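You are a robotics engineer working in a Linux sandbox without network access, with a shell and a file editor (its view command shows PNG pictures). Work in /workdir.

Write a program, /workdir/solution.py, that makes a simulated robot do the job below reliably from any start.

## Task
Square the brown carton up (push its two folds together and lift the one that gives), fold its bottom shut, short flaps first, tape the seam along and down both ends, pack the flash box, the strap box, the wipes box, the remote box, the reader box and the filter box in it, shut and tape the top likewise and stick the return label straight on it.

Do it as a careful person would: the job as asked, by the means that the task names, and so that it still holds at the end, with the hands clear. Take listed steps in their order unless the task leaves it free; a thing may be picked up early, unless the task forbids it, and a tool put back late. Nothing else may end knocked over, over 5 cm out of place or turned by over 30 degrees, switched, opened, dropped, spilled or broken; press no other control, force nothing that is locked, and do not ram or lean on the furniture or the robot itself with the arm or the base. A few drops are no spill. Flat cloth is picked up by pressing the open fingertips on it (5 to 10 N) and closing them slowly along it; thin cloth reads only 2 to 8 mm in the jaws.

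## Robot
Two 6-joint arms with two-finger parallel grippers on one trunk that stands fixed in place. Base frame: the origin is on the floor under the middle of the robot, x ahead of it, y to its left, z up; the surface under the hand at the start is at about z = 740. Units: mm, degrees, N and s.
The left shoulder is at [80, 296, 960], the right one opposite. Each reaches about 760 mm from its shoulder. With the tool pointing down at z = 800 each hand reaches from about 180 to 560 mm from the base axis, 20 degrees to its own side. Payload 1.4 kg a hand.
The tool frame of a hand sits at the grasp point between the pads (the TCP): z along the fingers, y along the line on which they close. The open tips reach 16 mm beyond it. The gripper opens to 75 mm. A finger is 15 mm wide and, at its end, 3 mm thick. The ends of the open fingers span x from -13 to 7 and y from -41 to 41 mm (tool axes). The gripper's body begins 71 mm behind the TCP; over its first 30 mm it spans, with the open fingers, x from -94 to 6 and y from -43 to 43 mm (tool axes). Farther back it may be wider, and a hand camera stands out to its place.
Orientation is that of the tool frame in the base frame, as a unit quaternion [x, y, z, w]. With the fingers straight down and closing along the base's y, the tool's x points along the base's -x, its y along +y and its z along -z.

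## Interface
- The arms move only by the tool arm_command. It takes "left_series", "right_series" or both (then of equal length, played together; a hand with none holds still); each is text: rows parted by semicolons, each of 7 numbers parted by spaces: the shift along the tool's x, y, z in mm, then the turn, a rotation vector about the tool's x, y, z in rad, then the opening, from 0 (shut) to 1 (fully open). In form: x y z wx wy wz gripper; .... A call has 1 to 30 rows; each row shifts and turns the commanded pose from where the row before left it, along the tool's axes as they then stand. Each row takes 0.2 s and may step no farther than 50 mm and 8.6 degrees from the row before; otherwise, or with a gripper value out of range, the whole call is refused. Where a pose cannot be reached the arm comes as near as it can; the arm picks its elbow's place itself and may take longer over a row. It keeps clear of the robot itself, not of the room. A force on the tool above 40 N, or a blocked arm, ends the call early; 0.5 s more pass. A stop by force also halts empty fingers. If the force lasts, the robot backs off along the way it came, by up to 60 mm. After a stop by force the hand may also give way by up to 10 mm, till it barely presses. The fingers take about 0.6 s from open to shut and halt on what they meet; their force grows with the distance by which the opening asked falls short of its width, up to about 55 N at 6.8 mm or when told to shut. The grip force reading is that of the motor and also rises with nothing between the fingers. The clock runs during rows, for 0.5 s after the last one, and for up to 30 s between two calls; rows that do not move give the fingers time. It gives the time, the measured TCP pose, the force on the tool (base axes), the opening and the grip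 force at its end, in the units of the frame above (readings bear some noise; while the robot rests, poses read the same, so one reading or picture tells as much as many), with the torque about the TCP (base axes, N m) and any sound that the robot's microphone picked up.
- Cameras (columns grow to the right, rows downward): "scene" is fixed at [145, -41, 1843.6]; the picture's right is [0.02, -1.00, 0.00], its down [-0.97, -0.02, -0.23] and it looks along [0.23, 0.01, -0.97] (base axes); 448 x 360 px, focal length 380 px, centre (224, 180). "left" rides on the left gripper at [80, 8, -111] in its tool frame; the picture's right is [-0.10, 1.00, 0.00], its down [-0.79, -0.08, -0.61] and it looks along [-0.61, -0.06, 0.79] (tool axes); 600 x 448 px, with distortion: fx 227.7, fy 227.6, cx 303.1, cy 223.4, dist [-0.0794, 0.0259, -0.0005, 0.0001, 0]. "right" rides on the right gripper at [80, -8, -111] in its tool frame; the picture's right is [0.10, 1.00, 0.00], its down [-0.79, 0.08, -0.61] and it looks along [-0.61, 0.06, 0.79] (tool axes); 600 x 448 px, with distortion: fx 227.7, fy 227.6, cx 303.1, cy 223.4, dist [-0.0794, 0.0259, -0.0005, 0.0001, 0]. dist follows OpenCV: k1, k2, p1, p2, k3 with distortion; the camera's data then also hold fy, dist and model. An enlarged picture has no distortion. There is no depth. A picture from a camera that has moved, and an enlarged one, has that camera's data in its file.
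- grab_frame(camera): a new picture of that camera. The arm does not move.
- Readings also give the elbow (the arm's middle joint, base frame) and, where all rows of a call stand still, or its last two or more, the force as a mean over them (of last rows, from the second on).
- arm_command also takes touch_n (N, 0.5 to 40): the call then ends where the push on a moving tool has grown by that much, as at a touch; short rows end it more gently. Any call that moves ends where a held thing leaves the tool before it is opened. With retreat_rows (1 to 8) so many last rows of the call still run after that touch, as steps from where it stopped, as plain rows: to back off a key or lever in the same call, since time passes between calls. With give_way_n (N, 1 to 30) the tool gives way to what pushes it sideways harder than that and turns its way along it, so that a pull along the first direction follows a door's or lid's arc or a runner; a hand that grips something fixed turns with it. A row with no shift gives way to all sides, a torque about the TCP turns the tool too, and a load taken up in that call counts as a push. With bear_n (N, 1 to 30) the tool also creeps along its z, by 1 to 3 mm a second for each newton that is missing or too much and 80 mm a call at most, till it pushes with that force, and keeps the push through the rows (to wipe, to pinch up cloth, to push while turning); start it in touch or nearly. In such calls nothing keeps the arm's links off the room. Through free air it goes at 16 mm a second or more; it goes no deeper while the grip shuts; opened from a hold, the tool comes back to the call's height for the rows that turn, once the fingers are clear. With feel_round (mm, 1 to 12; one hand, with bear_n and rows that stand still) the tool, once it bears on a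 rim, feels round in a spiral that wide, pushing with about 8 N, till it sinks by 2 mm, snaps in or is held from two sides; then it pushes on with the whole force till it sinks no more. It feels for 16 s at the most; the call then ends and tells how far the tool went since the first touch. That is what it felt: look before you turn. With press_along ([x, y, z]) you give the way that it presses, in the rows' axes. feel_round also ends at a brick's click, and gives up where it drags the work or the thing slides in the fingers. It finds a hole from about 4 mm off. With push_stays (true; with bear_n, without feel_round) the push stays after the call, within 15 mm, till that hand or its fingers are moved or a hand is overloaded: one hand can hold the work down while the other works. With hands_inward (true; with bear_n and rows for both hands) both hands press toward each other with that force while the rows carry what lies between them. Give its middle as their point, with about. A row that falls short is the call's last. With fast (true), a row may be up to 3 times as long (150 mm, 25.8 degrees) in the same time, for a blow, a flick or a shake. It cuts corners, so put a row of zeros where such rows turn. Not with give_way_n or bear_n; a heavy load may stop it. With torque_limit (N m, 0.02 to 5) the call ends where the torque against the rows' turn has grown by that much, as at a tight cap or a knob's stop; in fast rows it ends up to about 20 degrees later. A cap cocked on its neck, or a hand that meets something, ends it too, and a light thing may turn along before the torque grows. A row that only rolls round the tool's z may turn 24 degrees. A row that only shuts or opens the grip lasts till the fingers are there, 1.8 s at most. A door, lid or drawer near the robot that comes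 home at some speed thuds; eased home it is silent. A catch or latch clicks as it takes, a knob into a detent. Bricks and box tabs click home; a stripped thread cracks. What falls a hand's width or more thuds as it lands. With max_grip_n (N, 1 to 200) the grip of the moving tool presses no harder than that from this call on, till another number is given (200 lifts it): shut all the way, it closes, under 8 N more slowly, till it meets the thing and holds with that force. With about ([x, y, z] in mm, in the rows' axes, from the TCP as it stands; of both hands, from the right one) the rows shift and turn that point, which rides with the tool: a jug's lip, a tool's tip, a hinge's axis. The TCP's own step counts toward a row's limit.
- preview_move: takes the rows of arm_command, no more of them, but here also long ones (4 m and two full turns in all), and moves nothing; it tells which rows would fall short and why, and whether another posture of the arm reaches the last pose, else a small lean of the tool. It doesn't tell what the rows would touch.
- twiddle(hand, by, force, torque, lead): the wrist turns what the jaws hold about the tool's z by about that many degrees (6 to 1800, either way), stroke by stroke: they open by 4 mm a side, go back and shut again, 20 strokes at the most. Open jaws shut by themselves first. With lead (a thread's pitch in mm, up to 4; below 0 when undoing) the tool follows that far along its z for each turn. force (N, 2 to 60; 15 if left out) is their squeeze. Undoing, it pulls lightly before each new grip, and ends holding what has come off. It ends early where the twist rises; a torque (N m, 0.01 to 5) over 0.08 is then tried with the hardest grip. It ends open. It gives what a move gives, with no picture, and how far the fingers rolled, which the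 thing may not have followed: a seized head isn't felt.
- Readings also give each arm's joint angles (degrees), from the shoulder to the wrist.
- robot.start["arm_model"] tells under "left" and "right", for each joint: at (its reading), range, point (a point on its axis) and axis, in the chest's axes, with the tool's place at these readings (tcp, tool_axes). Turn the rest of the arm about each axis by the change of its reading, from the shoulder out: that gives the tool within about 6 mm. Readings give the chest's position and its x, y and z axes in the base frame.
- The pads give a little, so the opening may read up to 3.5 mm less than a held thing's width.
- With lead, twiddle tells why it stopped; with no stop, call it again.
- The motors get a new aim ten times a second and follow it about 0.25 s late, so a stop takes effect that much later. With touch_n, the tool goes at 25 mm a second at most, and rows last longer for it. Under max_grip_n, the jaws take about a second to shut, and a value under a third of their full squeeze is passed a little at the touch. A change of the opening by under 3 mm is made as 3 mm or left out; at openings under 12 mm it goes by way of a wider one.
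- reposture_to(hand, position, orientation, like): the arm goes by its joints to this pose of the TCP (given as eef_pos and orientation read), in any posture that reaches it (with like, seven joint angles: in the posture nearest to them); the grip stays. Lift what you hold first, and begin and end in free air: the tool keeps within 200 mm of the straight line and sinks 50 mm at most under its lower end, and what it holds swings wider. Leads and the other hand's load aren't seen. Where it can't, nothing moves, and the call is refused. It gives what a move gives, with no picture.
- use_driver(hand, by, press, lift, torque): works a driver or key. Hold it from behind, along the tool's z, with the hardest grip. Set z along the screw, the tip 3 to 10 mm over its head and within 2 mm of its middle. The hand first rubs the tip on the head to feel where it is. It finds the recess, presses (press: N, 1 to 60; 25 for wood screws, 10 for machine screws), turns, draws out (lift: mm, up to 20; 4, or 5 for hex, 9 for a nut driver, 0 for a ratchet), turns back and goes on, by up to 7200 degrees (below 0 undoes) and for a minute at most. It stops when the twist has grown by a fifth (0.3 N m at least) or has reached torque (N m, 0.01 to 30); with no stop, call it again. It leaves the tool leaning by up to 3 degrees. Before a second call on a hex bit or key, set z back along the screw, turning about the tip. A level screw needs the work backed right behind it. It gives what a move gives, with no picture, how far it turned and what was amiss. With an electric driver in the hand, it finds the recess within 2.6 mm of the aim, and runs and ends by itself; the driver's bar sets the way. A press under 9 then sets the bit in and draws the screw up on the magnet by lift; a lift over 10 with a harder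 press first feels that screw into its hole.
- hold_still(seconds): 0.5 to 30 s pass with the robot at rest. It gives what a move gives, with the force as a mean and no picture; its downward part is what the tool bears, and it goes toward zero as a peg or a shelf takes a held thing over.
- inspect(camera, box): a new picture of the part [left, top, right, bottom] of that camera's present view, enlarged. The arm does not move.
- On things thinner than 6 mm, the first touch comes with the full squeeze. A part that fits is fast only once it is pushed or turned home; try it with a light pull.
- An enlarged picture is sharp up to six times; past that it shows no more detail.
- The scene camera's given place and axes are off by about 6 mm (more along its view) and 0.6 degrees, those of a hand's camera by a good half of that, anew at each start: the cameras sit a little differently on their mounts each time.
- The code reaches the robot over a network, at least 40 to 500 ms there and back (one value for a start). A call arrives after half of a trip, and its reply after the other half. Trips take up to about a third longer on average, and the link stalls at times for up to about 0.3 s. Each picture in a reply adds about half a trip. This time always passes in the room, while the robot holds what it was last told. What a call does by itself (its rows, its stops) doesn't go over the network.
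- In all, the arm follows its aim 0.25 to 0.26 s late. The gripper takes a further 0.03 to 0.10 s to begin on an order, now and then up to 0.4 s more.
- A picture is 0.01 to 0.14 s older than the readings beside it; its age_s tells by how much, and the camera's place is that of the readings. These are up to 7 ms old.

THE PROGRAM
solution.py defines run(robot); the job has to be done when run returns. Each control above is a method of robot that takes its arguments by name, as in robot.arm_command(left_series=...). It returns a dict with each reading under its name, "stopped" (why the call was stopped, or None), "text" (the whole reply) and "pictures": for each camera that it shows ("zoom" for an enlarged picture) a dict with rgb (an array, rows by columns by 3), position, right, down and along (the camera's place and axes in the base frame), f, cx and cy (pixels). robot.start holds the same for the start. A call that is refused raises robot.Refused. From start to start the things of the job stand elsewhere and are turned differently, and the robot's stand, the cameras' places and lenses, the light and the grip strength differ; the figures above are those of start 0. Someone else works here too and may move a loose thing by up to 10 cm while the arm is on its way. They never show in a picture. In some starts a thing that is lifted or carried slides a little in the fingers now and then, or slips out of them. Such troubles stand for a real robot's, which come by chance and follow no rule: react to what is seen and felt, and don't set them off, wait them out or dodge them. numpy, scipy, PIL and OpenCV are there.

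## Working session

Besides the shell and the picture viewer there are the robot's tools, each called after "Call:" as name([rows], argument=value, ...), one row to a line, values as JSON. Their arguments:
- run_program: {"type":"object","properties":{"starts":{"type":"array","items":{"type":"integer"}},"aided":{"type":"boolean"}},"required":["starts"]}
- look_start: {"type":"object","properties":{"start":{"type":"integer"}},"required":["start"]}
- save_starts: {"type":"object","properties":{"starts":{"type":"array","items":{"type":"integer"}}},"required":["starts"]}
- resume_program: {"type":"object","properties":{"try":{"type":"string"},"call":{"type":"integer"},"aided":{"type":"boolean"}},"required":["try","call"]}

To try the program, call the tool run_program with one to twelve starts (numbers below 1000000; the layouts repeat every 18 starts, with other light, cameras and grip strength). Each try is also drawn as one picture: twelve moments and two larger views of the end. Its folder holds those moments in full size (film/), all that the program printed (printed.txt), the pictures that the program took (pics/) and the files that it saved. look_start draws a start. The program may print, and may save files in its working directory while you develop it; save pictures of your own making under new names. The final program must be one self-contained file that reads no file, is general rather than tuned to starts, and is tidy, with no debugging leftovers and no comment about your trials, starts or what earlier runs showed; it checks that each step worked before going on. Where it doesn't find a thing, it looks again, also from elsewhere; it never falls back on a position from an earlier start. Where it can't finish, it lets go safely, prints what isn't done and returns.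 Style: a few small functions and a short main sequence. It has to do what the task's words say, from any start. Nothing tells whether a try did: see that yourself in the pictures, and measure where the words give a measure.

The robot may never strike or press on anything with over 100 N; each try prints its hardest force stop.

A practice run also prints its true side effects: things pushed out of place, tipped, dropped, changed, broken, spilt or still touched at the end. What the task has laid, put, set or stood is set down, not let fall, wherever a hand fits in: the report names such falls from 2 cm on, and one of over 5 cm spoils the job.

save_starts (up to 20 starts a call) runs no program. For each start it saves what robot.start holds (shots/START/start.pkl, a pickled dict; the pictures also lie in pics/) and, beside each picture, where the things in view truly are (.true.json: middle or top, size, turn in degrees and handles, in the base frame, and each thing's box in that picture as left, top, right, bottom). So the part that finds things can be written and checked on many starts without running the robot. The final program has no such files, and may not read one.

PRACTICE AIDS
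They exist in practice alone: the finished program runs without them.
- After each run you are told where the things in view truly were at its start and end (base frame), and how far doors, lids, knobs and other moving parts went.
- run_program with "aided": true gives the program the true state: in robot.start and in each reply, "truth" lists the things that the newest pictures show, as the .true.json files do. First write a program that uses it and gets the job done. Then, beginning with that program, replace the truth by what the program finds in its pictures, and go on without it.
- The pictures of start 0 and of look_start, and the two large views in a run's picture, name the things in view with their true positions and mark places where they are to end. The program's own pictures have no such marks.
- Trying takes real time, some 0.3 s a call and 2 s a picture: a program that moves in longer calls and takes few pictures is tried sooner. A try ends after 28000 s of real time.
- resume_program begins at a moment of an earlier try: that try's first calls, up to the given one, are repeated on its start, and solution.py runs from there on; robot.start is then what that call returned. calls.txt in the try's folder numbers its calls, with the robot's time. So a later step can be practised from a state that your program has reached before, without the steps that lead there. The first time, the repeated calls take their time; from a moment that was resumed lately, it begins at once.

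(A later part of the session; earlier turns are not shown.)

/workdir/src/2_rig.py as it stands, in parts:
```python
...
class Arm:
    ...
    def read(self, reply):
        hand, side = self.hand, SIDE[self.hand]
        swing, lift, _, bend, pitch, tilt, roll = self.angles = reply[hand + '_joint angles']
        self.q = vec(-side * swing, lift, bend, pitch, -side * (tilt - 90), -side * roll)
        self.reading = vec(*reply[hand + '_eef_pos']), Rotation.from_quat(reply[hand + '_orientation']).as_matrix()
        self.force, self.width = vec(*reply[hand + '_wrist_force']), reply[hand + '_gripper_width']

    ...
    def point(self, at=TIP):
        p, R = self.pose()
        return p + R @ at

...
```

```bash
cd /workdir; cat src/9_job.py
```

```text
# ---------------------------------------------------------------- the job

TO_FOLD, SEALED = carton(UPRIGHT, OPEN, SHUT), carton(UPRIGHT, SHUT, SHUT)
SHEARS = 0, 20, 28, 36, 50, 70, 90


class Job(Planner):
    """The steps of the job. Each looks first at how things stand, so it can be begun anew."""

    def __init__(self, robot):
        super().__init__(robot)
        self.home, self.again = None, False

    def middle(self, x, yaw):
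        """A place for the carton between the tray and the tape gun, at least x ahead."""
        gun = self.home or self.places[GUN.name]
        return Place(max(x, self.places['table'].x + 90), (self.places['tray'].y + gun.y) / 4, yaw)

    def flat_place(self):
        return Place(max(410, self.places['table'].x + 130), min(self.places['tray'].y - 352, 90), 0)

    def expect(self, wanted, *others, why):
        self.find(wanted, *others)
        if self.forms[wanted.name] is not wanted:
            raise Failed(why)

    def prepare(self):
        self.calibrate()
        self.survey()
        for thing in TRAY, GUN, FEEDER, FLAT:
            self.find(thing)
        for box in BOXES:
            self.places[box.name] = self.places['tray']
            self.find(box)

    def take_gun_from_front(self):
        self.take(RIGHT, [GUN], lambda place, ahead=10: picking(RIGHT, GUN, from_front(ahead), place))
        self.home = self.home or self.places[GUN.name]

    def turn_gun(self):
        """Lays the gun down so that it can be gripped from behind."""
        self.take_gun_from_front()
        place = self.places[GUN.name]
        self.blocks['work'] = [Block(self.middle(400, 0), (-150, -170, 0), (150, 170, 790)),
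                               Block(self.flat_place(), (-100, -272, 0), (50, 0, 790))]
        guesses = [Place(place.x + x, place.y + y, yaw).moved(-90) for x in (-50, 0, 60, 130, 220) for y in (-140, -70, 0)
                   for yaw in (-100, -80, 70, 90)]
        grasp, load, self.right.load = self.right.grasp, self.right.load, Load()
        park = self.station(GUN, guesses, lambda park: picking(RIGHT, GUN, FROM_BEHIND, park),
                            lambda park: picking(RIGHT, GUN, grasp, park))
        self.right.load = load
        del self.blocks['work']
        self.lay(RIGHT, park)
        self.withdraw(RIGHT)

    def return_gun(self):
        self.take_gun_from_front()
        self.lay(RIGHT, self.home)
        self.withdraw(RIGHT)
        if self.find(GUN).apart(self.home) > 30:
            raise Failed('the tape gun is not back in its place')

    def lay_out(self):
        """Drags the flat carton to a place that suits the squaring, unless it lies well."""
        place = self.places['carton']
        if self.suit(FLAT, self.opening, place)[0] > 3:
            end = self.station(FLAT, [self.flat_place()], self.opening,
                               lambda end, ahead=20: dragging(place, end, ahead))
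            self.do(*self.approach([FLAT], lambda place, ahead=20: dragging(place, end, ahead)))
            self.note(FLAT, end)
            self.withdraw()
            if self.find(FLAT).apart(end) > 45:
                raise Failed('the carton has not followed')

    def opening(self, place, left=10, right=26):
        shear = next(shear for shear in SHEARS if lying(shear) is self.forms['carton'])
        return squaring(place, shear, left, right)

    def square(self):
        forms = [lying(shear) for shear in SHEARS]
        self.find(*(forms if self.again else [FLAT]))
        if self.forms['carton'] is FLAT:
            self.lay_out()
        if self.forms['carton'] is not lying():
            near, *rest, back = self.approach([self.forms['carton']], self.opening)
            rise = self.right.point(self.right.aim.at)[2] - TABLE - 1.3
            self.steer(RIGHT, [way.but(rise * Z) for way in near[RIGHT]], Z)
            self.do(*rest)
            self.wait(2)
            self.do(back)
            self.note(lying(), Place(*self.right.point()[:2], self.places['carton'].yaw).moved(10, 110))
            self.withdraw()
            self.expect(*forms[::-1], why='the carton has not stayed square')

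    def tip(self, kind, thing, after, guess, pitch, *plans):
        """Turns the carton by a quarter, to a place that suits the next plans."""
        place = self.find(thing, *[after] * self.again)
        if self.forms['carton'] is not thing:
            return
        end = self.station(after, [guess], lambda end, pitch=pitch: tipping(kind, place, end, pitch), *plans)
        self.do(*self.approach([thing], lambda place, pitch=pitch: tipping(kind, place, end, pitch)))
        self.note(after, end)
        self.withdraw()
        self.expect(after, thing, why='the carton has not turned')

    def fold_short_flaps(self, height, lower, deepest):
        forms = [carton(height, upper, lower) for upper in (HALF_SHUT, OPEN)]
        fold, back = self.approach(forms, lambda place, ahead=20: short_flaps(place, height + 46.5, deepest, ahead))
        self.do(fold)
        self.wait(12)
        self.do(back)
        self.withdraw()
        self.expect(*forms, why='the short flaps are not folded')

    def swivel(self, hand, thing, guess, *plans):
        """Drags the carton by a long flap to a place that suits the next plans."""
        z = thing.solids[0][1][2] - 16
        place = self.find(thing)
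        roomy = thing._replace(solids=[*thing.solids, ((0, -30, 0), (170, 30, 900))]) if hand == LEFT else thing
        end = self.station(roomy, [guess], lambda end, ahead=45: swivelling(hand, place, end, z, ahead), *plans)
        if place.apart(end) < 20:
            return
        shut, *rest = self.approach([thing], lambda place, ahead=45: swivelling(hand, place, end, z, ahead))
        self.do(shut)
        if self.arms[hand].width < 1.2:
            raise Failed('the flap is not in the jaws')
        self.do(*rest)
        self.note(thing, end)
        self.withdraw()
        if self.find(thing).apart(end) > 45:
            raise Failed('the carton has not followed')

    def shut_long_flaps(self, height, lower, plan):
        """Folds the long flaps, however they stand, and leaves the left hand on them."""
        upright, shut, *_ = forms = [carton(height, upper, lower) for upper in (HALF_SHUT, SHUT, *AJAR)]
        self.find(*(forms if self.again else [upright]))
        form, hinge = self.forms['carton'], height + 50.5
        if form is upright:
            self.swivel(LEFT, upright, self.middle(450, -22), lambda place: plan(place, hinge),
                        lambda place: stroke(place, hinge + 2, FROM_BEHIND))
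        else:
            plan = holding if form is shut else flaps_in_turn
        self.do(*self.approach([form], lambda place: plan(place, hinge)))
        if abs(self.left.point(self.left.aim.at)[2] - hinge) > 15:
            raise Failed('the long flaps do not shut')
        self.note(shut, self.places['carton'])

    def seal(self, height, lower, plan):
        """Shuts the long flaps and tapes the seam."""
        shut = carton(height, SHUT, lower)
        self.shut_long_flaps(height, lower, plan)
        self.take(RIGHT, [GUN], lambda place: picking(RIGHT, GUN, FROM_BEHIND, place), [RIGHT])
        place = self.find(shut, near=[LEFT], free=())
        self.travel(RIGHT, *stroke(place, height + 52.5, self.right.grasp)[0][RIGHT])
        self.check_grasp(RIGHT)
        self.heard = ''
        self.do(*stroke(place, height + 52.5, self.right.grasp))
        strips = [strip.count('rip') for strip in self.heard.split('snap')]
        self.attempt(Job.lay_gun)
        if max(strips[:-1], default=0) < 15:
            raise Failed('the tape has not gone on in one strip')
        self.expect(shut, carton(height, AJAR[0], lower), why='the tape does not hold')

    def lay_gun(self):
        self.withdraw(LEFT)
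        if self.right.held:
            self.lay(RIGHT, self.places[GUN.name])
        self.withdraw(RIGHT)

    def in_carton(self, forms):
        """Tells whether a box was last over the carton and is not to be seen beside it."""
        (room,), place = self.blocks['carton'], self.places['carton']
        if room.distance(self.places[forms[0].name].at(0, 0, UPRIGHT)) > 30:
            return False
        view = self.view(around(room.corners(), 130))
        beside = [guess for guess in self.guesses(forms[0], view, place, 240)
                  if room.distance(guess.at(0, 0, UPRIGHT)) > 10]
        found = self.spot(forms, [view], beside)
        if found:
            self.note(*found)
        else:
            self.forget(forms[0].name)
        return not found

    def pack(self, number):
        box, berth = BOXES[number], BERTHS[number]
        forms = [box, on_its_side(box)] if self.again else [box]
        if self.in_carton(forms):
            return
        self.take(LEFT, forms, lambda place, ahead=berth.take: picking(LEFT, box, from_above(box, ahead), place))
        self.hover(box_drop(self.left.held, berth, self.places['carton'], self.left.grasp)[0])
        self.check_grasp(LEFT)
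        place = self.find(TO_FOLD, near=[LEFT], free=[RIGHT])
        hover, lower, let_go, back = box_drop(self.left.held, berth, place, self.left.grasp)
        self.do(hover, lower)
        self.wait()
        self.left.carry()
        self.places[box.name] = place
        self.do(let_go, back)
        self.withdraw()
        if not self.in_carton(forms):
            raise Failed(f'the {box.name} is not in the carton')

    def shift(self):
        self.blocks['home'] = [Block(self.home, *solid) for solid in GUN.solids]
        self.tip(SHIFT, SEALED, SEALED, self.middle(410, 25), 25, lambda place: label_stick(place))
        self.forget('home')

    def take_label(self):
        self.do(*self.approach([FEEDER], label_pick))
        if self.right.width < .15 and self.stays(FEEDER.name, ()):
            raise Failed('the label is still on its feeder')
        self.right.carry(HELD_LABEL, LABEL_GRASP)

    def stick_label(self):
        if self.right.held:
            self.hover(label_stick(self.find(SEALED, free=[LEFT]), self.right.grasp)[0])
            self.check_grasp(RIGHT, [LEFT])
            *lay, press = label_stick(self.find(SEALED, near=[LEFT], free=[LEFT]), self.right.grasp)
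            self.hover(lay[0])
            self.right.carry()
            self.do(*lay)
            self.withdraw(RIGHT)
            self.do(press)
            self.withdraw()
        spot = self.note(STUCK_LABEL, label_spot(self.find(SEALED)))
        if self.find(STUCK_LABEL).apart(spot) > 25:
            raise Failed('the label is not straight on the carton')

    def stand_up(self):
        def hug(place, pitch=64):
            return tipping(STAND_UP, place, place.moved(yaw=-90), pitch)[:3]

        if self.suit(lying(), hug, self.find(lying()))[0] > 2:
            self.tip(CARRY, lying(), lying(), self.middle(400, 0), 25, hug)
        self.tip(STAND_UP, lying(), carton(UPSIDE_DOWN), self.middle(330, -90), 62,
                 lambda place, ahead=20: short_flaps(place, UPSIDE_DOWN + 46.5, {1: 138, -1: 138}, ahead))

    def shut_bottom(self):
        self.fold_short_flaps(UPSIDE_DOWN, OPEN, {1: 138, -1: 138})

    def tape_bottom(self):
        self.seal(UPSIDE_DOWN, OPEN, flaps_at_once)

    def flip_once(self):
        self.tip(FIRST_FLIP, carton(UPSIDE_DOWN, SHUT), ON_END, self.middle(405, 0), 69,
                 lambda place, pitch=64: tipping(SECOND_FLIP, place, place, pitch))

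    def flip_again(self):
        self.tip(SECOND_FLIP, ON_END, TO_FOLD, self.middle(400, 0), 64,
                 lambda place: [phase for box, berth in zip(BOXES[:4], BERTHS)
                                for phase in box_drop(box, berth, place, from_above(box, 20))[:2]])

    def turn_between(self):
        self.swivel(RIGHT, TO_FOLD, self.middle(385, 90),
                    lambda place: box_drop(BOXES[4], BERTHS[4], place.moved(yaw=-180), from_above(BOXES[4], 20)),
                    lambda place, ahead=20: short_flaps(place.moved(yaw=-180), UPRIGHT + 46.5, {1: 100, -1: 145}, ahead))
        self.note(TO_FOLD, self.places['carton'].moved(yaw=-180))

    def shut_top(self):
        self.fold_short_flaps(UPRIGHT, SHUT, {1: 100, -1: 145})

    def tape_top(self):
        self.seal(UPRIGHT, SHUT, flaps_in_turn)

    def attempt(self, step, *arguments):
        """Does a step, and begins it anew a few times if it fails."""
        for tries_left in range(3, -1, -1):
            self.again = tries_left < 3
            try:
                return step(self, *arguments)
            except (Failed, self.robot.Refused):
                with contextlib.suppress(Failed, self.robot.Refused):
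                    self.recover()
                if not tries_left:
                    raise


STEPS = [('find the things', Job.prepare), ('lay the tape gun ready', Job.turn_gun),
         ('square the carton up', Job.square), ('stand it on its top', Job.stand_up),
         ('fold the short bottom flaps', Job.shut_bottom), ('shut and tape the bottom', Job.tape_bottom),
         ('tip the carton on its end', Job.flip_once), ('stand it upright', Job.flip_again),
         *((f'pack the {box.name}', Job.pack, k) for k, box in enumerate(BOXES[:4])),
         ('turn the carton for packing', Job.turn_between),
         *((f'pack the {box.name}', Job.pack, k) for k, box in enumerate(BOXES[4:], 4)),
         ('fold the short top flaps', Job.shut_top), ('shut and tape the top', Job.tape_top),
         ('set the carton ready for the label', Job.shift), ('put the tape gun back', Job.return_gun),
         ('peel the label off', Job.take_label), ('stick the label on', Job.stick_label)]


def run(robot):
    job = Job(robot)
    for number, (_, *step) in enumerate(STEPS):
        try:
            job.attempt(*step)
        except (Failed, robot.Refused) as error:
            print(f'Stopped, as {error}. Not done:', ', '.join(name for name, *_ in STEPS[number:]))
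            return
```

```bash
cd /workdir; python3 - <<'E'
import re
p='src/9_job.py'; s=open(p).read()
s=s.replace("if abs(self.left.point(self.left.aim.at)[2] - hinge) > 15:","if self.left.point(self.left.aim.at)[2] > hinge + 15:")
open(p,'w').write(s)
E
tools/build; cat src/1_arm.py src/2_rig.py
```

```text
"""Sets up a flat carton, tapes its bottom, packs six boxes, tapes its top and labels it.

Lengths are in mm, angles in degrees and forces in N. All places are in the calibrated base frame.
"""
import contextlib
import functools
import itertools
import re
from collections import namedtuple

import cv2
import numpy as np
from scipy.optimize import least_squares
from scipy.spatial.transform import Rotation


class Failed(Exception):
    """A step could not be done."""


# ---------------------------------------------------------------- geometry

X, Y, Z = np.eye(3)
ZERO = np.zeros(3)
DOWN = np.diag([-1., 1., -1.])
TABLE = 740
RANDOM = np.random.default_rng(0)


def vec(*values):
    return np.array(values, float)


def norm(v):
    return np.linalg.norm(v, axis=-1)


def sin(deg):
    return np.sin(np.radians(deg))


def cos(deg):
    return np.cos(np.radians(deg))


def atan2(y, x):
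    return np.degrees(np.arctan2(y, x))


def wrap(deg, period=360):
    return (deg + period / 2) % period - period / 2


def rot(axis, deg):
    """Rotation matrices about a unit axis, for one angle or an array of them."""
    cross = np.array([[0, -axis[2], axis[1]], [axis[2], 0, -axis[0]], [-axis[1], axis[0], 0]])
    deg = np.asarray(deg, float)[..., None, None]
    return np.eye(3) + sin(deg) * cross + (1 - cos(deg)) * (cross @ cross)


def rotvec(R):
    return Rotation.from_matrix(R).as_rotvec(degrees=True)


def turned(v):
    return Rotation.from_rotvec(v, degrees=True).as_matrix()


def lean(left=0, ahead=0, yaw=0):
    """Tool pointing down, its top leaning to the left and its tip ahead, all turned by yaw."""
    return rot(Z, yaw) @ rot(X, -left) @ rot(Y, -ahead) @ DOWN


def corners(low, high):
    return np.array(list(itertools.product(*zip(low, high))), float)


class Place(namedtuple('Place', 'x y yaw')):
    """A frame that lies level; heights in it are those of the base frame."""

    @property
    def R(self):
        return rot(Z, self.yaw)

    def at(self, *local):
        return self.world(vec(*local))

    def world(self, points):
        return points @ self.R.T + vec(self.x, self.y, 0)

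    def local(self, points):
        return (points - vec(self.x, self.y, 0)) @ self.R

    def moved(self, x=0, y=0, yaw=0):
        return Place(*self.at(x, y, 0)[:2], self.yaw + yaw)

    def apart(self, other):
        """How far a point 100 mm out is moved at most by going from this place to the other."""
        return np.hypot(self.x - other.x, self.y - other.y) + 1.75 * abs(wrap(self.yaw - other.yaw))

    def toward(self, end, share):
        return Place(*(vec(*self) + share * (vec(*end.facing(self.yaw, 360)) - self)))

    def facing(self, yaw, period=180):
        """The same place, described with the one of its equivalent turns that is nearest to yaw."""
        return self._replace(yaw=yaw + wrap(self.yaw - yaw, period))


class Block(namedtuple('Block', 'place low high')):
    """An upright box between two corners, which are given in a place's frame."""

    def distance(self, points):
        local = self.place.local(points)
        out = np.maximum(vec(*self.low) - local, local - vec(*self.high))
        return norm(np.maximum(out, 0)) + np.minimum(out.max(-1), 0)

    def corners(self):
        return self.place.world(corners(self.low, self.high))


# ---------------------------------------------------------------- arm model

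LEFT, RIGHT = HANDS = 'left', 'right'
SIDE = {LEFT: 1, RIGHT: -1}
SHOULDER = {hand: vec(60, 300 * SIDE[hand], 960) for hand in HANDS}
AXES = np.array([Z, Y, Y, Y, X, Z])
LINKS = np.array([(20, 0, 0), (0, 0, 264), (-60, 0, 245), (0, 0, 73.9), (0, 0, 0), (43.9, 0, 166.4)])
LOWER, UPPER = vec(-140, -88, 20, -88, -88, -118), vec(140, 118, 168, 88, 88, 118)
SERVO_GIVE = np.degrees(1 / vec(80, 80, 80, 10, 10, 10))  # degrees per N m, shown by the readings
GEAR_GIVE = vec(0, .035, 0, .3, .3, 0)  # degrees per N m, hidden from the readings
WEIGHTS = [(1, 13.7, (0, 0, 132)), (2, 9.8, (-30, 0, 122)), (3, 4.4, (0, 0, 37)), (4, 3.9, (0, 0, 38)),
           (5, 6.9, (0, 0, 95))]  # joint, weight and where it acts in that joint's frame
LINK_BALLS = {1: [(0, 0, 130, 45)], 2: [(0, 0, 0, 55), (-55, 0, 70, 42), (-60, 0, 150, 42)],
              3: [(0, 0, 0, 42), (-55, 0, 74, 38)], 4: [(0, 0, 0, 35)]}  # for each joint: middles and radii
HAND_BALLS = np.array([(-20, 20, -80, 28), (-20, -20, -80, 28), (-70, 20, -85, 28), (-70, -20, -85, 28),
                       (-44, 0, -120, 32), (87, 0, -125, 20), (50, 0, -125, 12), (15, 0, -125, 12)], float)
FINGER_BALLS = np.array([(-3, 1, 8, 9), (-12, 4, -14, 15), (-20, 8, -45, 22), (-62, 8, -50, 24)], float)
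TIP = vec(-2, 0, 17)
ORIGIN = Place(0, 0, 0)
TRUNK = [Block(ORIGIN, (-300, -420, 0), (178, 420, 872)), Block(ORIGIN, (-150, -70, 0), (30, 70, 2000))]


def chain(q, base=ZERO):
    """Origin and axes of each joint's frame, and last of the tool."""
    p, R, frames = base + np.zeros(np.shape(q)[:-1] + (3,)), np.eye(3), []
    for axis, link, angle in zip(AXES, LINKS, np.moveaxis(q, -1, 0)):
        R = R @ rot(axis, angle)
        frames.append((p, R))
        p = p + R @ link
    return frames + [(p, R)]


def forward(q, base):
    return chain(q, base)[-1]


def inverse(p, R, base):
    """Joint angles for a tool pose; out of reach, the elbow's angle falls below its limit."""
    wrist = p - R @ LINKS[5] - base
    swing = atan2(wrist[..., 1], wrist[..., 0])
    M = rot(Z, -swing) @ R
    pitch = wrap(atan2(M[..., 0, 2], M[..., 2, 2]) - 120) + 120
    tilt = -np.degrees(np.arcsin(np.clip(M[..., 1, 2], -1, 1)))
    M = rot(X, -tilt) @ rot(Y, -pitch) @ M
    out, up = norm(wrist[..., :2]) - 20 - 73.9 * sin(pitch), wrist[..., 2] - 73.9 * cos(pitch)
    upper, fore = norm(LINKS[1:3])
    stretch = (out ** 2 + up ** 2 - upper ** 2 - fore ** 2) / (2 * upper * fore)
    bend = np.degrees(np.arccos(np.clip(stretch, -1, 1))) - 100 * np.maximum(stretch - 1, 0)
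    lift = atan2(out, up) - atan2(fore * sin(bend), upper + fore * cos(bend))
    bend = bend + atan2(60, 245)
    return np.stack([swing, lift, bend, pitch - lift - bend, tilt, atan2(M[..., 1, 0], M[..., 0, 0])], -1)


def slack(q):
    """Degrees that are left to each joint's limits."""
    return np.minimum(q - LOWER, UPPER - q)


def torques(frames, point, force, last=5):
    """Joint torques (N m) from a force at a point of the link behind the joint last."""
    return np.stack([(R @ axis * np.cross(point - p, force)).sum(-1) * (joint <= last)
                     for joint, (axis, (p, R)) in enumerate(zip(AXES, frames))], -1) / 1000


def sag(q):
    frames = chain(q)
    return GEAR_GIVE * sum(torques(frames, frames[joint][0] + frames[joint][1] @ vec(*at), -weight * Z, joint)
                           for joint, weight, at in WEIGHTS)


def balls(q, base, opening, held=()):
    """Middles and radii of balls that cover an arm and what it holds."""
    frames, finger = chain(q, base), FINGER_BALLS + vec(0, opening / 2, 0, 0)
    groups = [*LINK_BALLS.items(), (6, [*HAND_BALLS, *finger, *(finger * vec(1, -1, 1, 1)), *held])]
    middles = [frames[joint][0][..., None, :] + vec(*group)[:, :3] @ np.swapaxes(frames[joint][1], -1, -2)
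               for joint, group in groups]
    return np.concatenate(middles, -2), vec(*(ball[3] for _, group in groups for ball in group))


class Way(namedtuple('Way', 'p R grip force at', defaults=(0, ZERO, TIP))):
    """Puts the tool's point at on p, with the axes R, the jaws grip mm apart, pushing with force."""

    @property
    def tcp(self):
        return self.p - self.R @ self.at

    def but(self, shift=ZERO, **changes):
        return self._replace(p=self.p + shift, **changes)

    def toward(self, end, count):
        """Evenly spaced ways from this one to end."""
        p, turn = self.tcp + self.R @ end.at, rotvec(self.R.T @ end.R)
        return [Way(p + u * (end.p - p), self.R @ turned(u * turn), end.grip,
                    self.force + u * (end.force - self.force), end.at) for u in np.arange(1, count + 1) / count]


class Grasp(namedtuple('Grasp', 'p R')):
    """The tool's pose in the frame of what it holds."""

    def local(self, points):
        return (points - self.p) @ self.R

    def pose(self, p, R):
        """The held thing's pose for one of the tool."""
        return p - R @ self.R.T @ self.p, R @ self.R.T

    def slid(self, x, z, angle):
        return Grasp(self.p + self.R @ (x, 0, z), self.R @ rot(Y, angle))

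    def way(self, at, point, axes, grip=0, force=ZERO):
        """Puts the held thing's point at on point, with these axes."""
        return Way(point, axes @ self.R, grip, force, self.local(at))


Load = namedtuple('Load', 'weight middle balls', defaults=(0, ZERO, ()))  # in the tool's frame


# ---------------------------------------------------------------- moving

RESTS = [vec(swing, -8, 110, 72, 0, 0) for swing in (20, 60, 105)]


class Arm:
    """One arm: its calibration, its last readings and what it was last told."""

    def __init__(self, hand, reply):
        self.hand, self.base = hand, SHOULDER[hand]
        self.load, self.held, self.grasp = Load(), None, None
        self.offsets, self.mount = np.zeros((2, 6))
        self.read(reply)
        self.mounted = Lens.of(reply['pictures'][hand], self.reading)
        self.aim, self.sent = Way(ZERO, DOWN, self.width), None
        self.adopt()

    def read(self, reply):
        hand, side = self.hand, SIDE[self.hand]
        swing, lift, _, bend, pitch, tilt, roll = self.angles = reply[hand + '_joint angles']
        self.q = vec(-side * swing, lift, bend, pitch, -side * (tilt - 90), -side * roll)
        self.reading = vec(*reply[hand + '_eef_pos']), Rotation.from_quat(reply[hand + '_orientation']).as_matrix()
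        self.force, self.width = vec(*reply[hand + '_wrist_force']), reply[hand + '_gripper_width']

    def adopt(self):
        """Takes the measured pose as the commanded one, which it roughly is after a stop."""
        self.sent, self.aim, self.unsure = self.reading, Way(*self.pose(), self.aim.grip, ZERO, ZERO), True

    def carry(self, thing=None, grasp=None):
        """Notes what the hand holds, and how."""
        self.held, self.grasp, self.load = thing, grasp, Load()
        if thing:
            _, _, weight, middle, cover = thing.freight
            self.load = Load(weight, grasp.local(middle), np.c_[grasp.local(cover[:, :3]), cover[:, 3]])

    def burden(self, q, force=ZERO, at=TIP):
        frames = chain(q)
        p, R = frames[-1]
        return torques(frames, p + R @ self.load.middle, -self.load.weight * Z) - torques(frames, p + R @ at, force)

    def joints(self):
        return self.q + self.offsets + sag(self.q) + GEAR_GIVE * self.burden(self.q)

    def pose(self):
        return forward(self.joints(), self.base)

    def point(self, at=TIP):
        p, R = self.pose()
        return p + R @ at

    def solve(self, ways):
        return inverse(np.array([way.tcp for way in ways]), np.array([way.R for way in ways]), self.base)

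    def way(self, q, grip=0):
        return Way(*forward(q, self.base), grip, ZERO, ZERO)

    def command(self, way):
        """The pose to ask for so that the soft arm takes up a way and pushes as it says."""
        q, = self.solve([way])
        q = q - self.offsets - sag(q) - (SERVO_GIVE + GEAR_GIVE) * self.burden(q, way.force, way.at)
        return forward(np.clip(q, LOWER + 1, UPPER - 1), SHOULDER[self.hand])

    def balls(self):
        return balls(self.joints(), self.base, self.width, self.load.balls)


def ball_gaps(middles, radii, others, sizes):
    """How far each ball of one arm is from the other arm, less the margin that the robot keeps round their links."""
    radii, sizes = (each + 12 * (np.arange(len(each)) < 7) for each in (radii, sizes))
    return (norm(middles[..., None, :] - others[..., None, :, :]) - sizes).min(-1) - radii


def row_text(start, end, grip):
    (p0, R0), (p1, R1) = start, end
    return ' '.join('%.5f' % v for v in (*(R0.T @ (p1 - p0)), *np.radians(rotvec(R0.T @ R1)), min(grip / 75, 1)))


def row_number(stopped):
    return int(next(iter(re.findall(r'row (\d+)', stopped)), 1))


def rows_between(start, end, step, turn):
    return int(max(norm(end[0] - start[0]) / step, norm(rotvec(start[1].T @ end[1])) / turn)) + 1


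class Rig:
    """The robot with its calibration, and the obstacles that it knows of."""

    def __init__(self, robot):
        self.robot, self.heard, self.moving = robot, '', False
        self.arms = {hand: Arm(hand, robot.start) for hand in HANDS}
        self.left, self.right = self.arms.values()
        self.scene, self.scene_error = Lens.of(robot.start['pictures']['scene']), np.zeros(6)
        self.wood = {'scene': wood_tint(robot.start['pictures']['scene']['rgb'], self.scene)}
        self.blocks = {'table': [Block(ORIGIN, (0, -900, 0), (900, 900, 825)),
                                 Block(ORIGIN, (575, -900, 0), (1500, 900, 1100))]}

    def call(self, name, **arguments):
        reply = getattr(self.robot, name)(**arguments)
        for arm in self.arms.values():
            arm.read(reply)
        self.moving = name != 'hold_still'
        self.heard += reply.get('heard', '')
        return reply

    def wait(self, seconds=.5):
        self.call('hold_still', seconds=seconds)

    def move(self, step=15, turn=7, left=(), right=(), **options):
        """Leads one hand or both through their ways, in step. Gives the reason if they were stopped."""
        paths = {arm: ways for arm, ways in ((self.left, left), (self.right, right)) if ways}
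        todo = [[arm.aim for arm in paths]]
        for ends in zip(*paths.values()):
            count = max(max(rows_between((a.tcp, a.R), (b.tcp, b.R), step, turn), int(norm(b.force - a.force) / 3) + 1)
                        for a, b in zip(todo[-1], ends))
            todo += zip(*(a.toward(b, count) for a, b in zip(todo[-1], ends)))
        todo, stopped = todo[1:], None
        while todo and not stopped:
            rows, sent = [], [arm.sent for arm in paths]
            while todo and len(rows) < 30:
                poses = [Way(*arm.command(way), at=ZERO) for arm, way in zip(paths, todo[0])]
                parts = max(rows_between(a, b, 48, 8.4) for a, b in zip(sent, poses))
                sent = [Way(*a, at=ZERO).toward(b, parts)[0][:2] for a, b in zip(sent, poses)]
                rows.append(list(zip(todo[0] if parts > 1 else todo.pop(0), sent)))
            stopped = self.play(dict(zip(paths, zip(*rows))), options)
            if stopped and 'left the tool' in stopped and not any(arm.held for arm in paths):
                todo, stopped = [[way for way, _ in row] for row in rows[row_number(stopped) - 1:]] + todo, None
            if not stopped and any(norm(arm.point(arm.aim.at) - arm.aim.p) > 45 for arm in paths):
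                stopped = 'held back'
        return stopped

    def play(self, rows, options):
        poses = {arm: [arm.sent] + [pose for _, pose in rows[arm]] for arm in rows}
        series = {arm.hand + '_series': ';'.join(row_text(before, pose, way.grip)
                                                 for before, (way, pose) in zip(poses[arm], rows[arm])) for arm in rows}
        reply = self.call('arm_command', **series, **options)
        stopped = reply['stopped'] or next((key for key in reply if 'out of reach' in key), None)
        for arm in rows:
            arm.aim, arm.sent = rows[arm][-1]
            if stopped:
                arm.adopt()
            if stopped and "row's line" in stopped:
                (start, _), (end, R) = poses[arm][row_number(stopped) - 1:][:2]
                line = end - start
                arm.sent = start + line * ((arm.reading[0] - start) @ line) / max(line @ line, 1e-6), R
        return stopped

    def go(self, hand, *ways, **options):
        return self.move(**{hand: ways}, **options)

    def clearance(self, hand, q, grip, ignore=()):
        """Least distance from an arm in the postures q to the obstacles and the other arm; fingertips may come nearer."""
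        middles, radii = balls(q, self.arms[hand].base, grip, self.arms[hand].load.balls)
        radii = radii - 12 * np.isin(radii, FINGER_BALLS[:2, 3])
        blocks = TRUNK + [block for name in self.blocks if name not in ignore for block in self.blocks[name]]
        gaps = [block.distance(middles) - radii for block in blocks]
        for name, other in self.arms.items():
            if name != hand and name not in ignore:
                gaps.append(ball_gaps(middles, radii, *other.balls()))
        return np.min(gaps, (0, -1))

    def route(self, hand, start, end, grip):
        """Postures that lead from start to end with room to spare, by as short a way as is found."""
        def judged(stops):
            u = np.linspace(0, 1, 14)[:, None]
            q = (stops[:, :-1, None] * (1 - u) + stops[:, 1:, None] * u).reshape(len(stops), -1, 6)
            away = np.minimum(abs(q - start).max(-1) + rooms[0], abs(q - end).max(-1) + rooms[1])
            lack = np.maximum(np.minimum(away - 3, 25) - self.clearance(hand, q, grip), 0).max(-1)
            cost = norm(np.diff(stops, axis=1) * vec(1, 1, 1, .6, .6, .4)).sum(-1) + 12 * lack
            return stops[cost.argmin()], lack[cost.argmin()]

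        rooms = self.clearance(hand, np.array([start, end]), grip)
        best, lack = judged(np.linspace(start, end, 4)[None])
        for spread in (12, 25, 12, 40, 20, 8, 50, 25, 12, 6):
            if lack < 2:
                break
            stops = np.repeat(best[None], 80, 0)
            stops[1:, 1:3] += spread * (RANDOM.normal(size=(79, 1, 6)) + RANDOM.normal(size=(79, 2, 6))) / 1.4
            stops[:, 1:3] = np.clip(stops[:, 1:3], LOWER + 5, UPPER - 5)
            best, lack = judged(stops)
        if lack > 20:
            raise Failed(f'there is no free way for the {hand} arm')
        return best

    def travel(self, hand, way):
        """Takes a hand through free air to a way, round what is known to stand there."""
        arm = self.arms[hand]
        start, end = np.clip(arm.solve([arm.aim, way]), LOWER, UPPER)
        stops = self.route(hand, start, end, max(arm.width, way.grip))
        postures = [q for a, b in zip(stops, stops[1:]) for q in np.linspace(a, b, int(abs(b - a).max() / 6) + 2)[1:]]
        stopped = self.go(hand, *(arm.way(q, way.grip) for q in postures[:-1]), way, step=48, turn=8.4)
        if stopped:
            raise Failed(f'the {hand} arm was stopped on its way')
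        if arm.unsure:
            with contextlib.suppress(self.robot.Refused):
                self.call('reposture_to', hand=hand, position=arm.sent[0].tolist(), like=list(arm.angles),
                          orientation=Rotation.from_matrix(arm.sent[1]).as_quat().tolist())
                arm.unsure = False

    def rest(self, hand, level=0):
        """Draws an empty arm back, the farther the higher the level."""
        arm = self.arms[hand]
        way = arm.way(RESTS[level] * vec(SIDE[hand], 1, 1, 1, 1, 1))
        if norm(arm.aim.tcp - way.tcp) > 1:
            self.travel(hand, way)

    def lens(self, camera, given=None):
        """A camera's lens as calibrated, for its whole picture or for the given uncorrected one."""
        arm = self.arms.get(camera)
        if arm:
            return (given or arm.mounted).nudged(arm.mount).carried(*arm.pose())
        return (given or self.scene).nudged(self.scene_error)

    def picture(self, points, camera):
        """An enlarged picture of the room round these points, its lens with and without correction, and its scale."""
        if self.moving:
            self.wait()
        lens = self.lens(camera)
        pixels = np.clip(lens.project(points), 0, lens.size)
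        half = lens.size / 2 * np.clip((np.ptp(pixels, axis=0) / lens.size).max(), 1 / 7, 1)
        middle = np.clip((pixels.min(0) + pixels.max(0)) / 2, half, lens.size - half)
        box = [int(v) for v in (*(middle - half), *(middle + half))]
        picture = self.robot.inspect(camera=camera, box=box)['pictures']['zoom']
        given = Lens.of(picture, self.arms[camera].reading if camera in HANDS else None)
        return picture['rgb'], self.lens(camera, given), given, norm(points.mean(0) - lens.position) / given.f

    def view(self, points, camera='scene'):
        """A sorted picture of the room round these points, in which the arms count as unseen."""
        view = View.of(*self.picture(points, camera), self.wood[camera])
        for arm in self.arms.values():
            blank(view.kinds, view.lens, *balls(arm.joints(), arm.base, arm.width))
        return view
```

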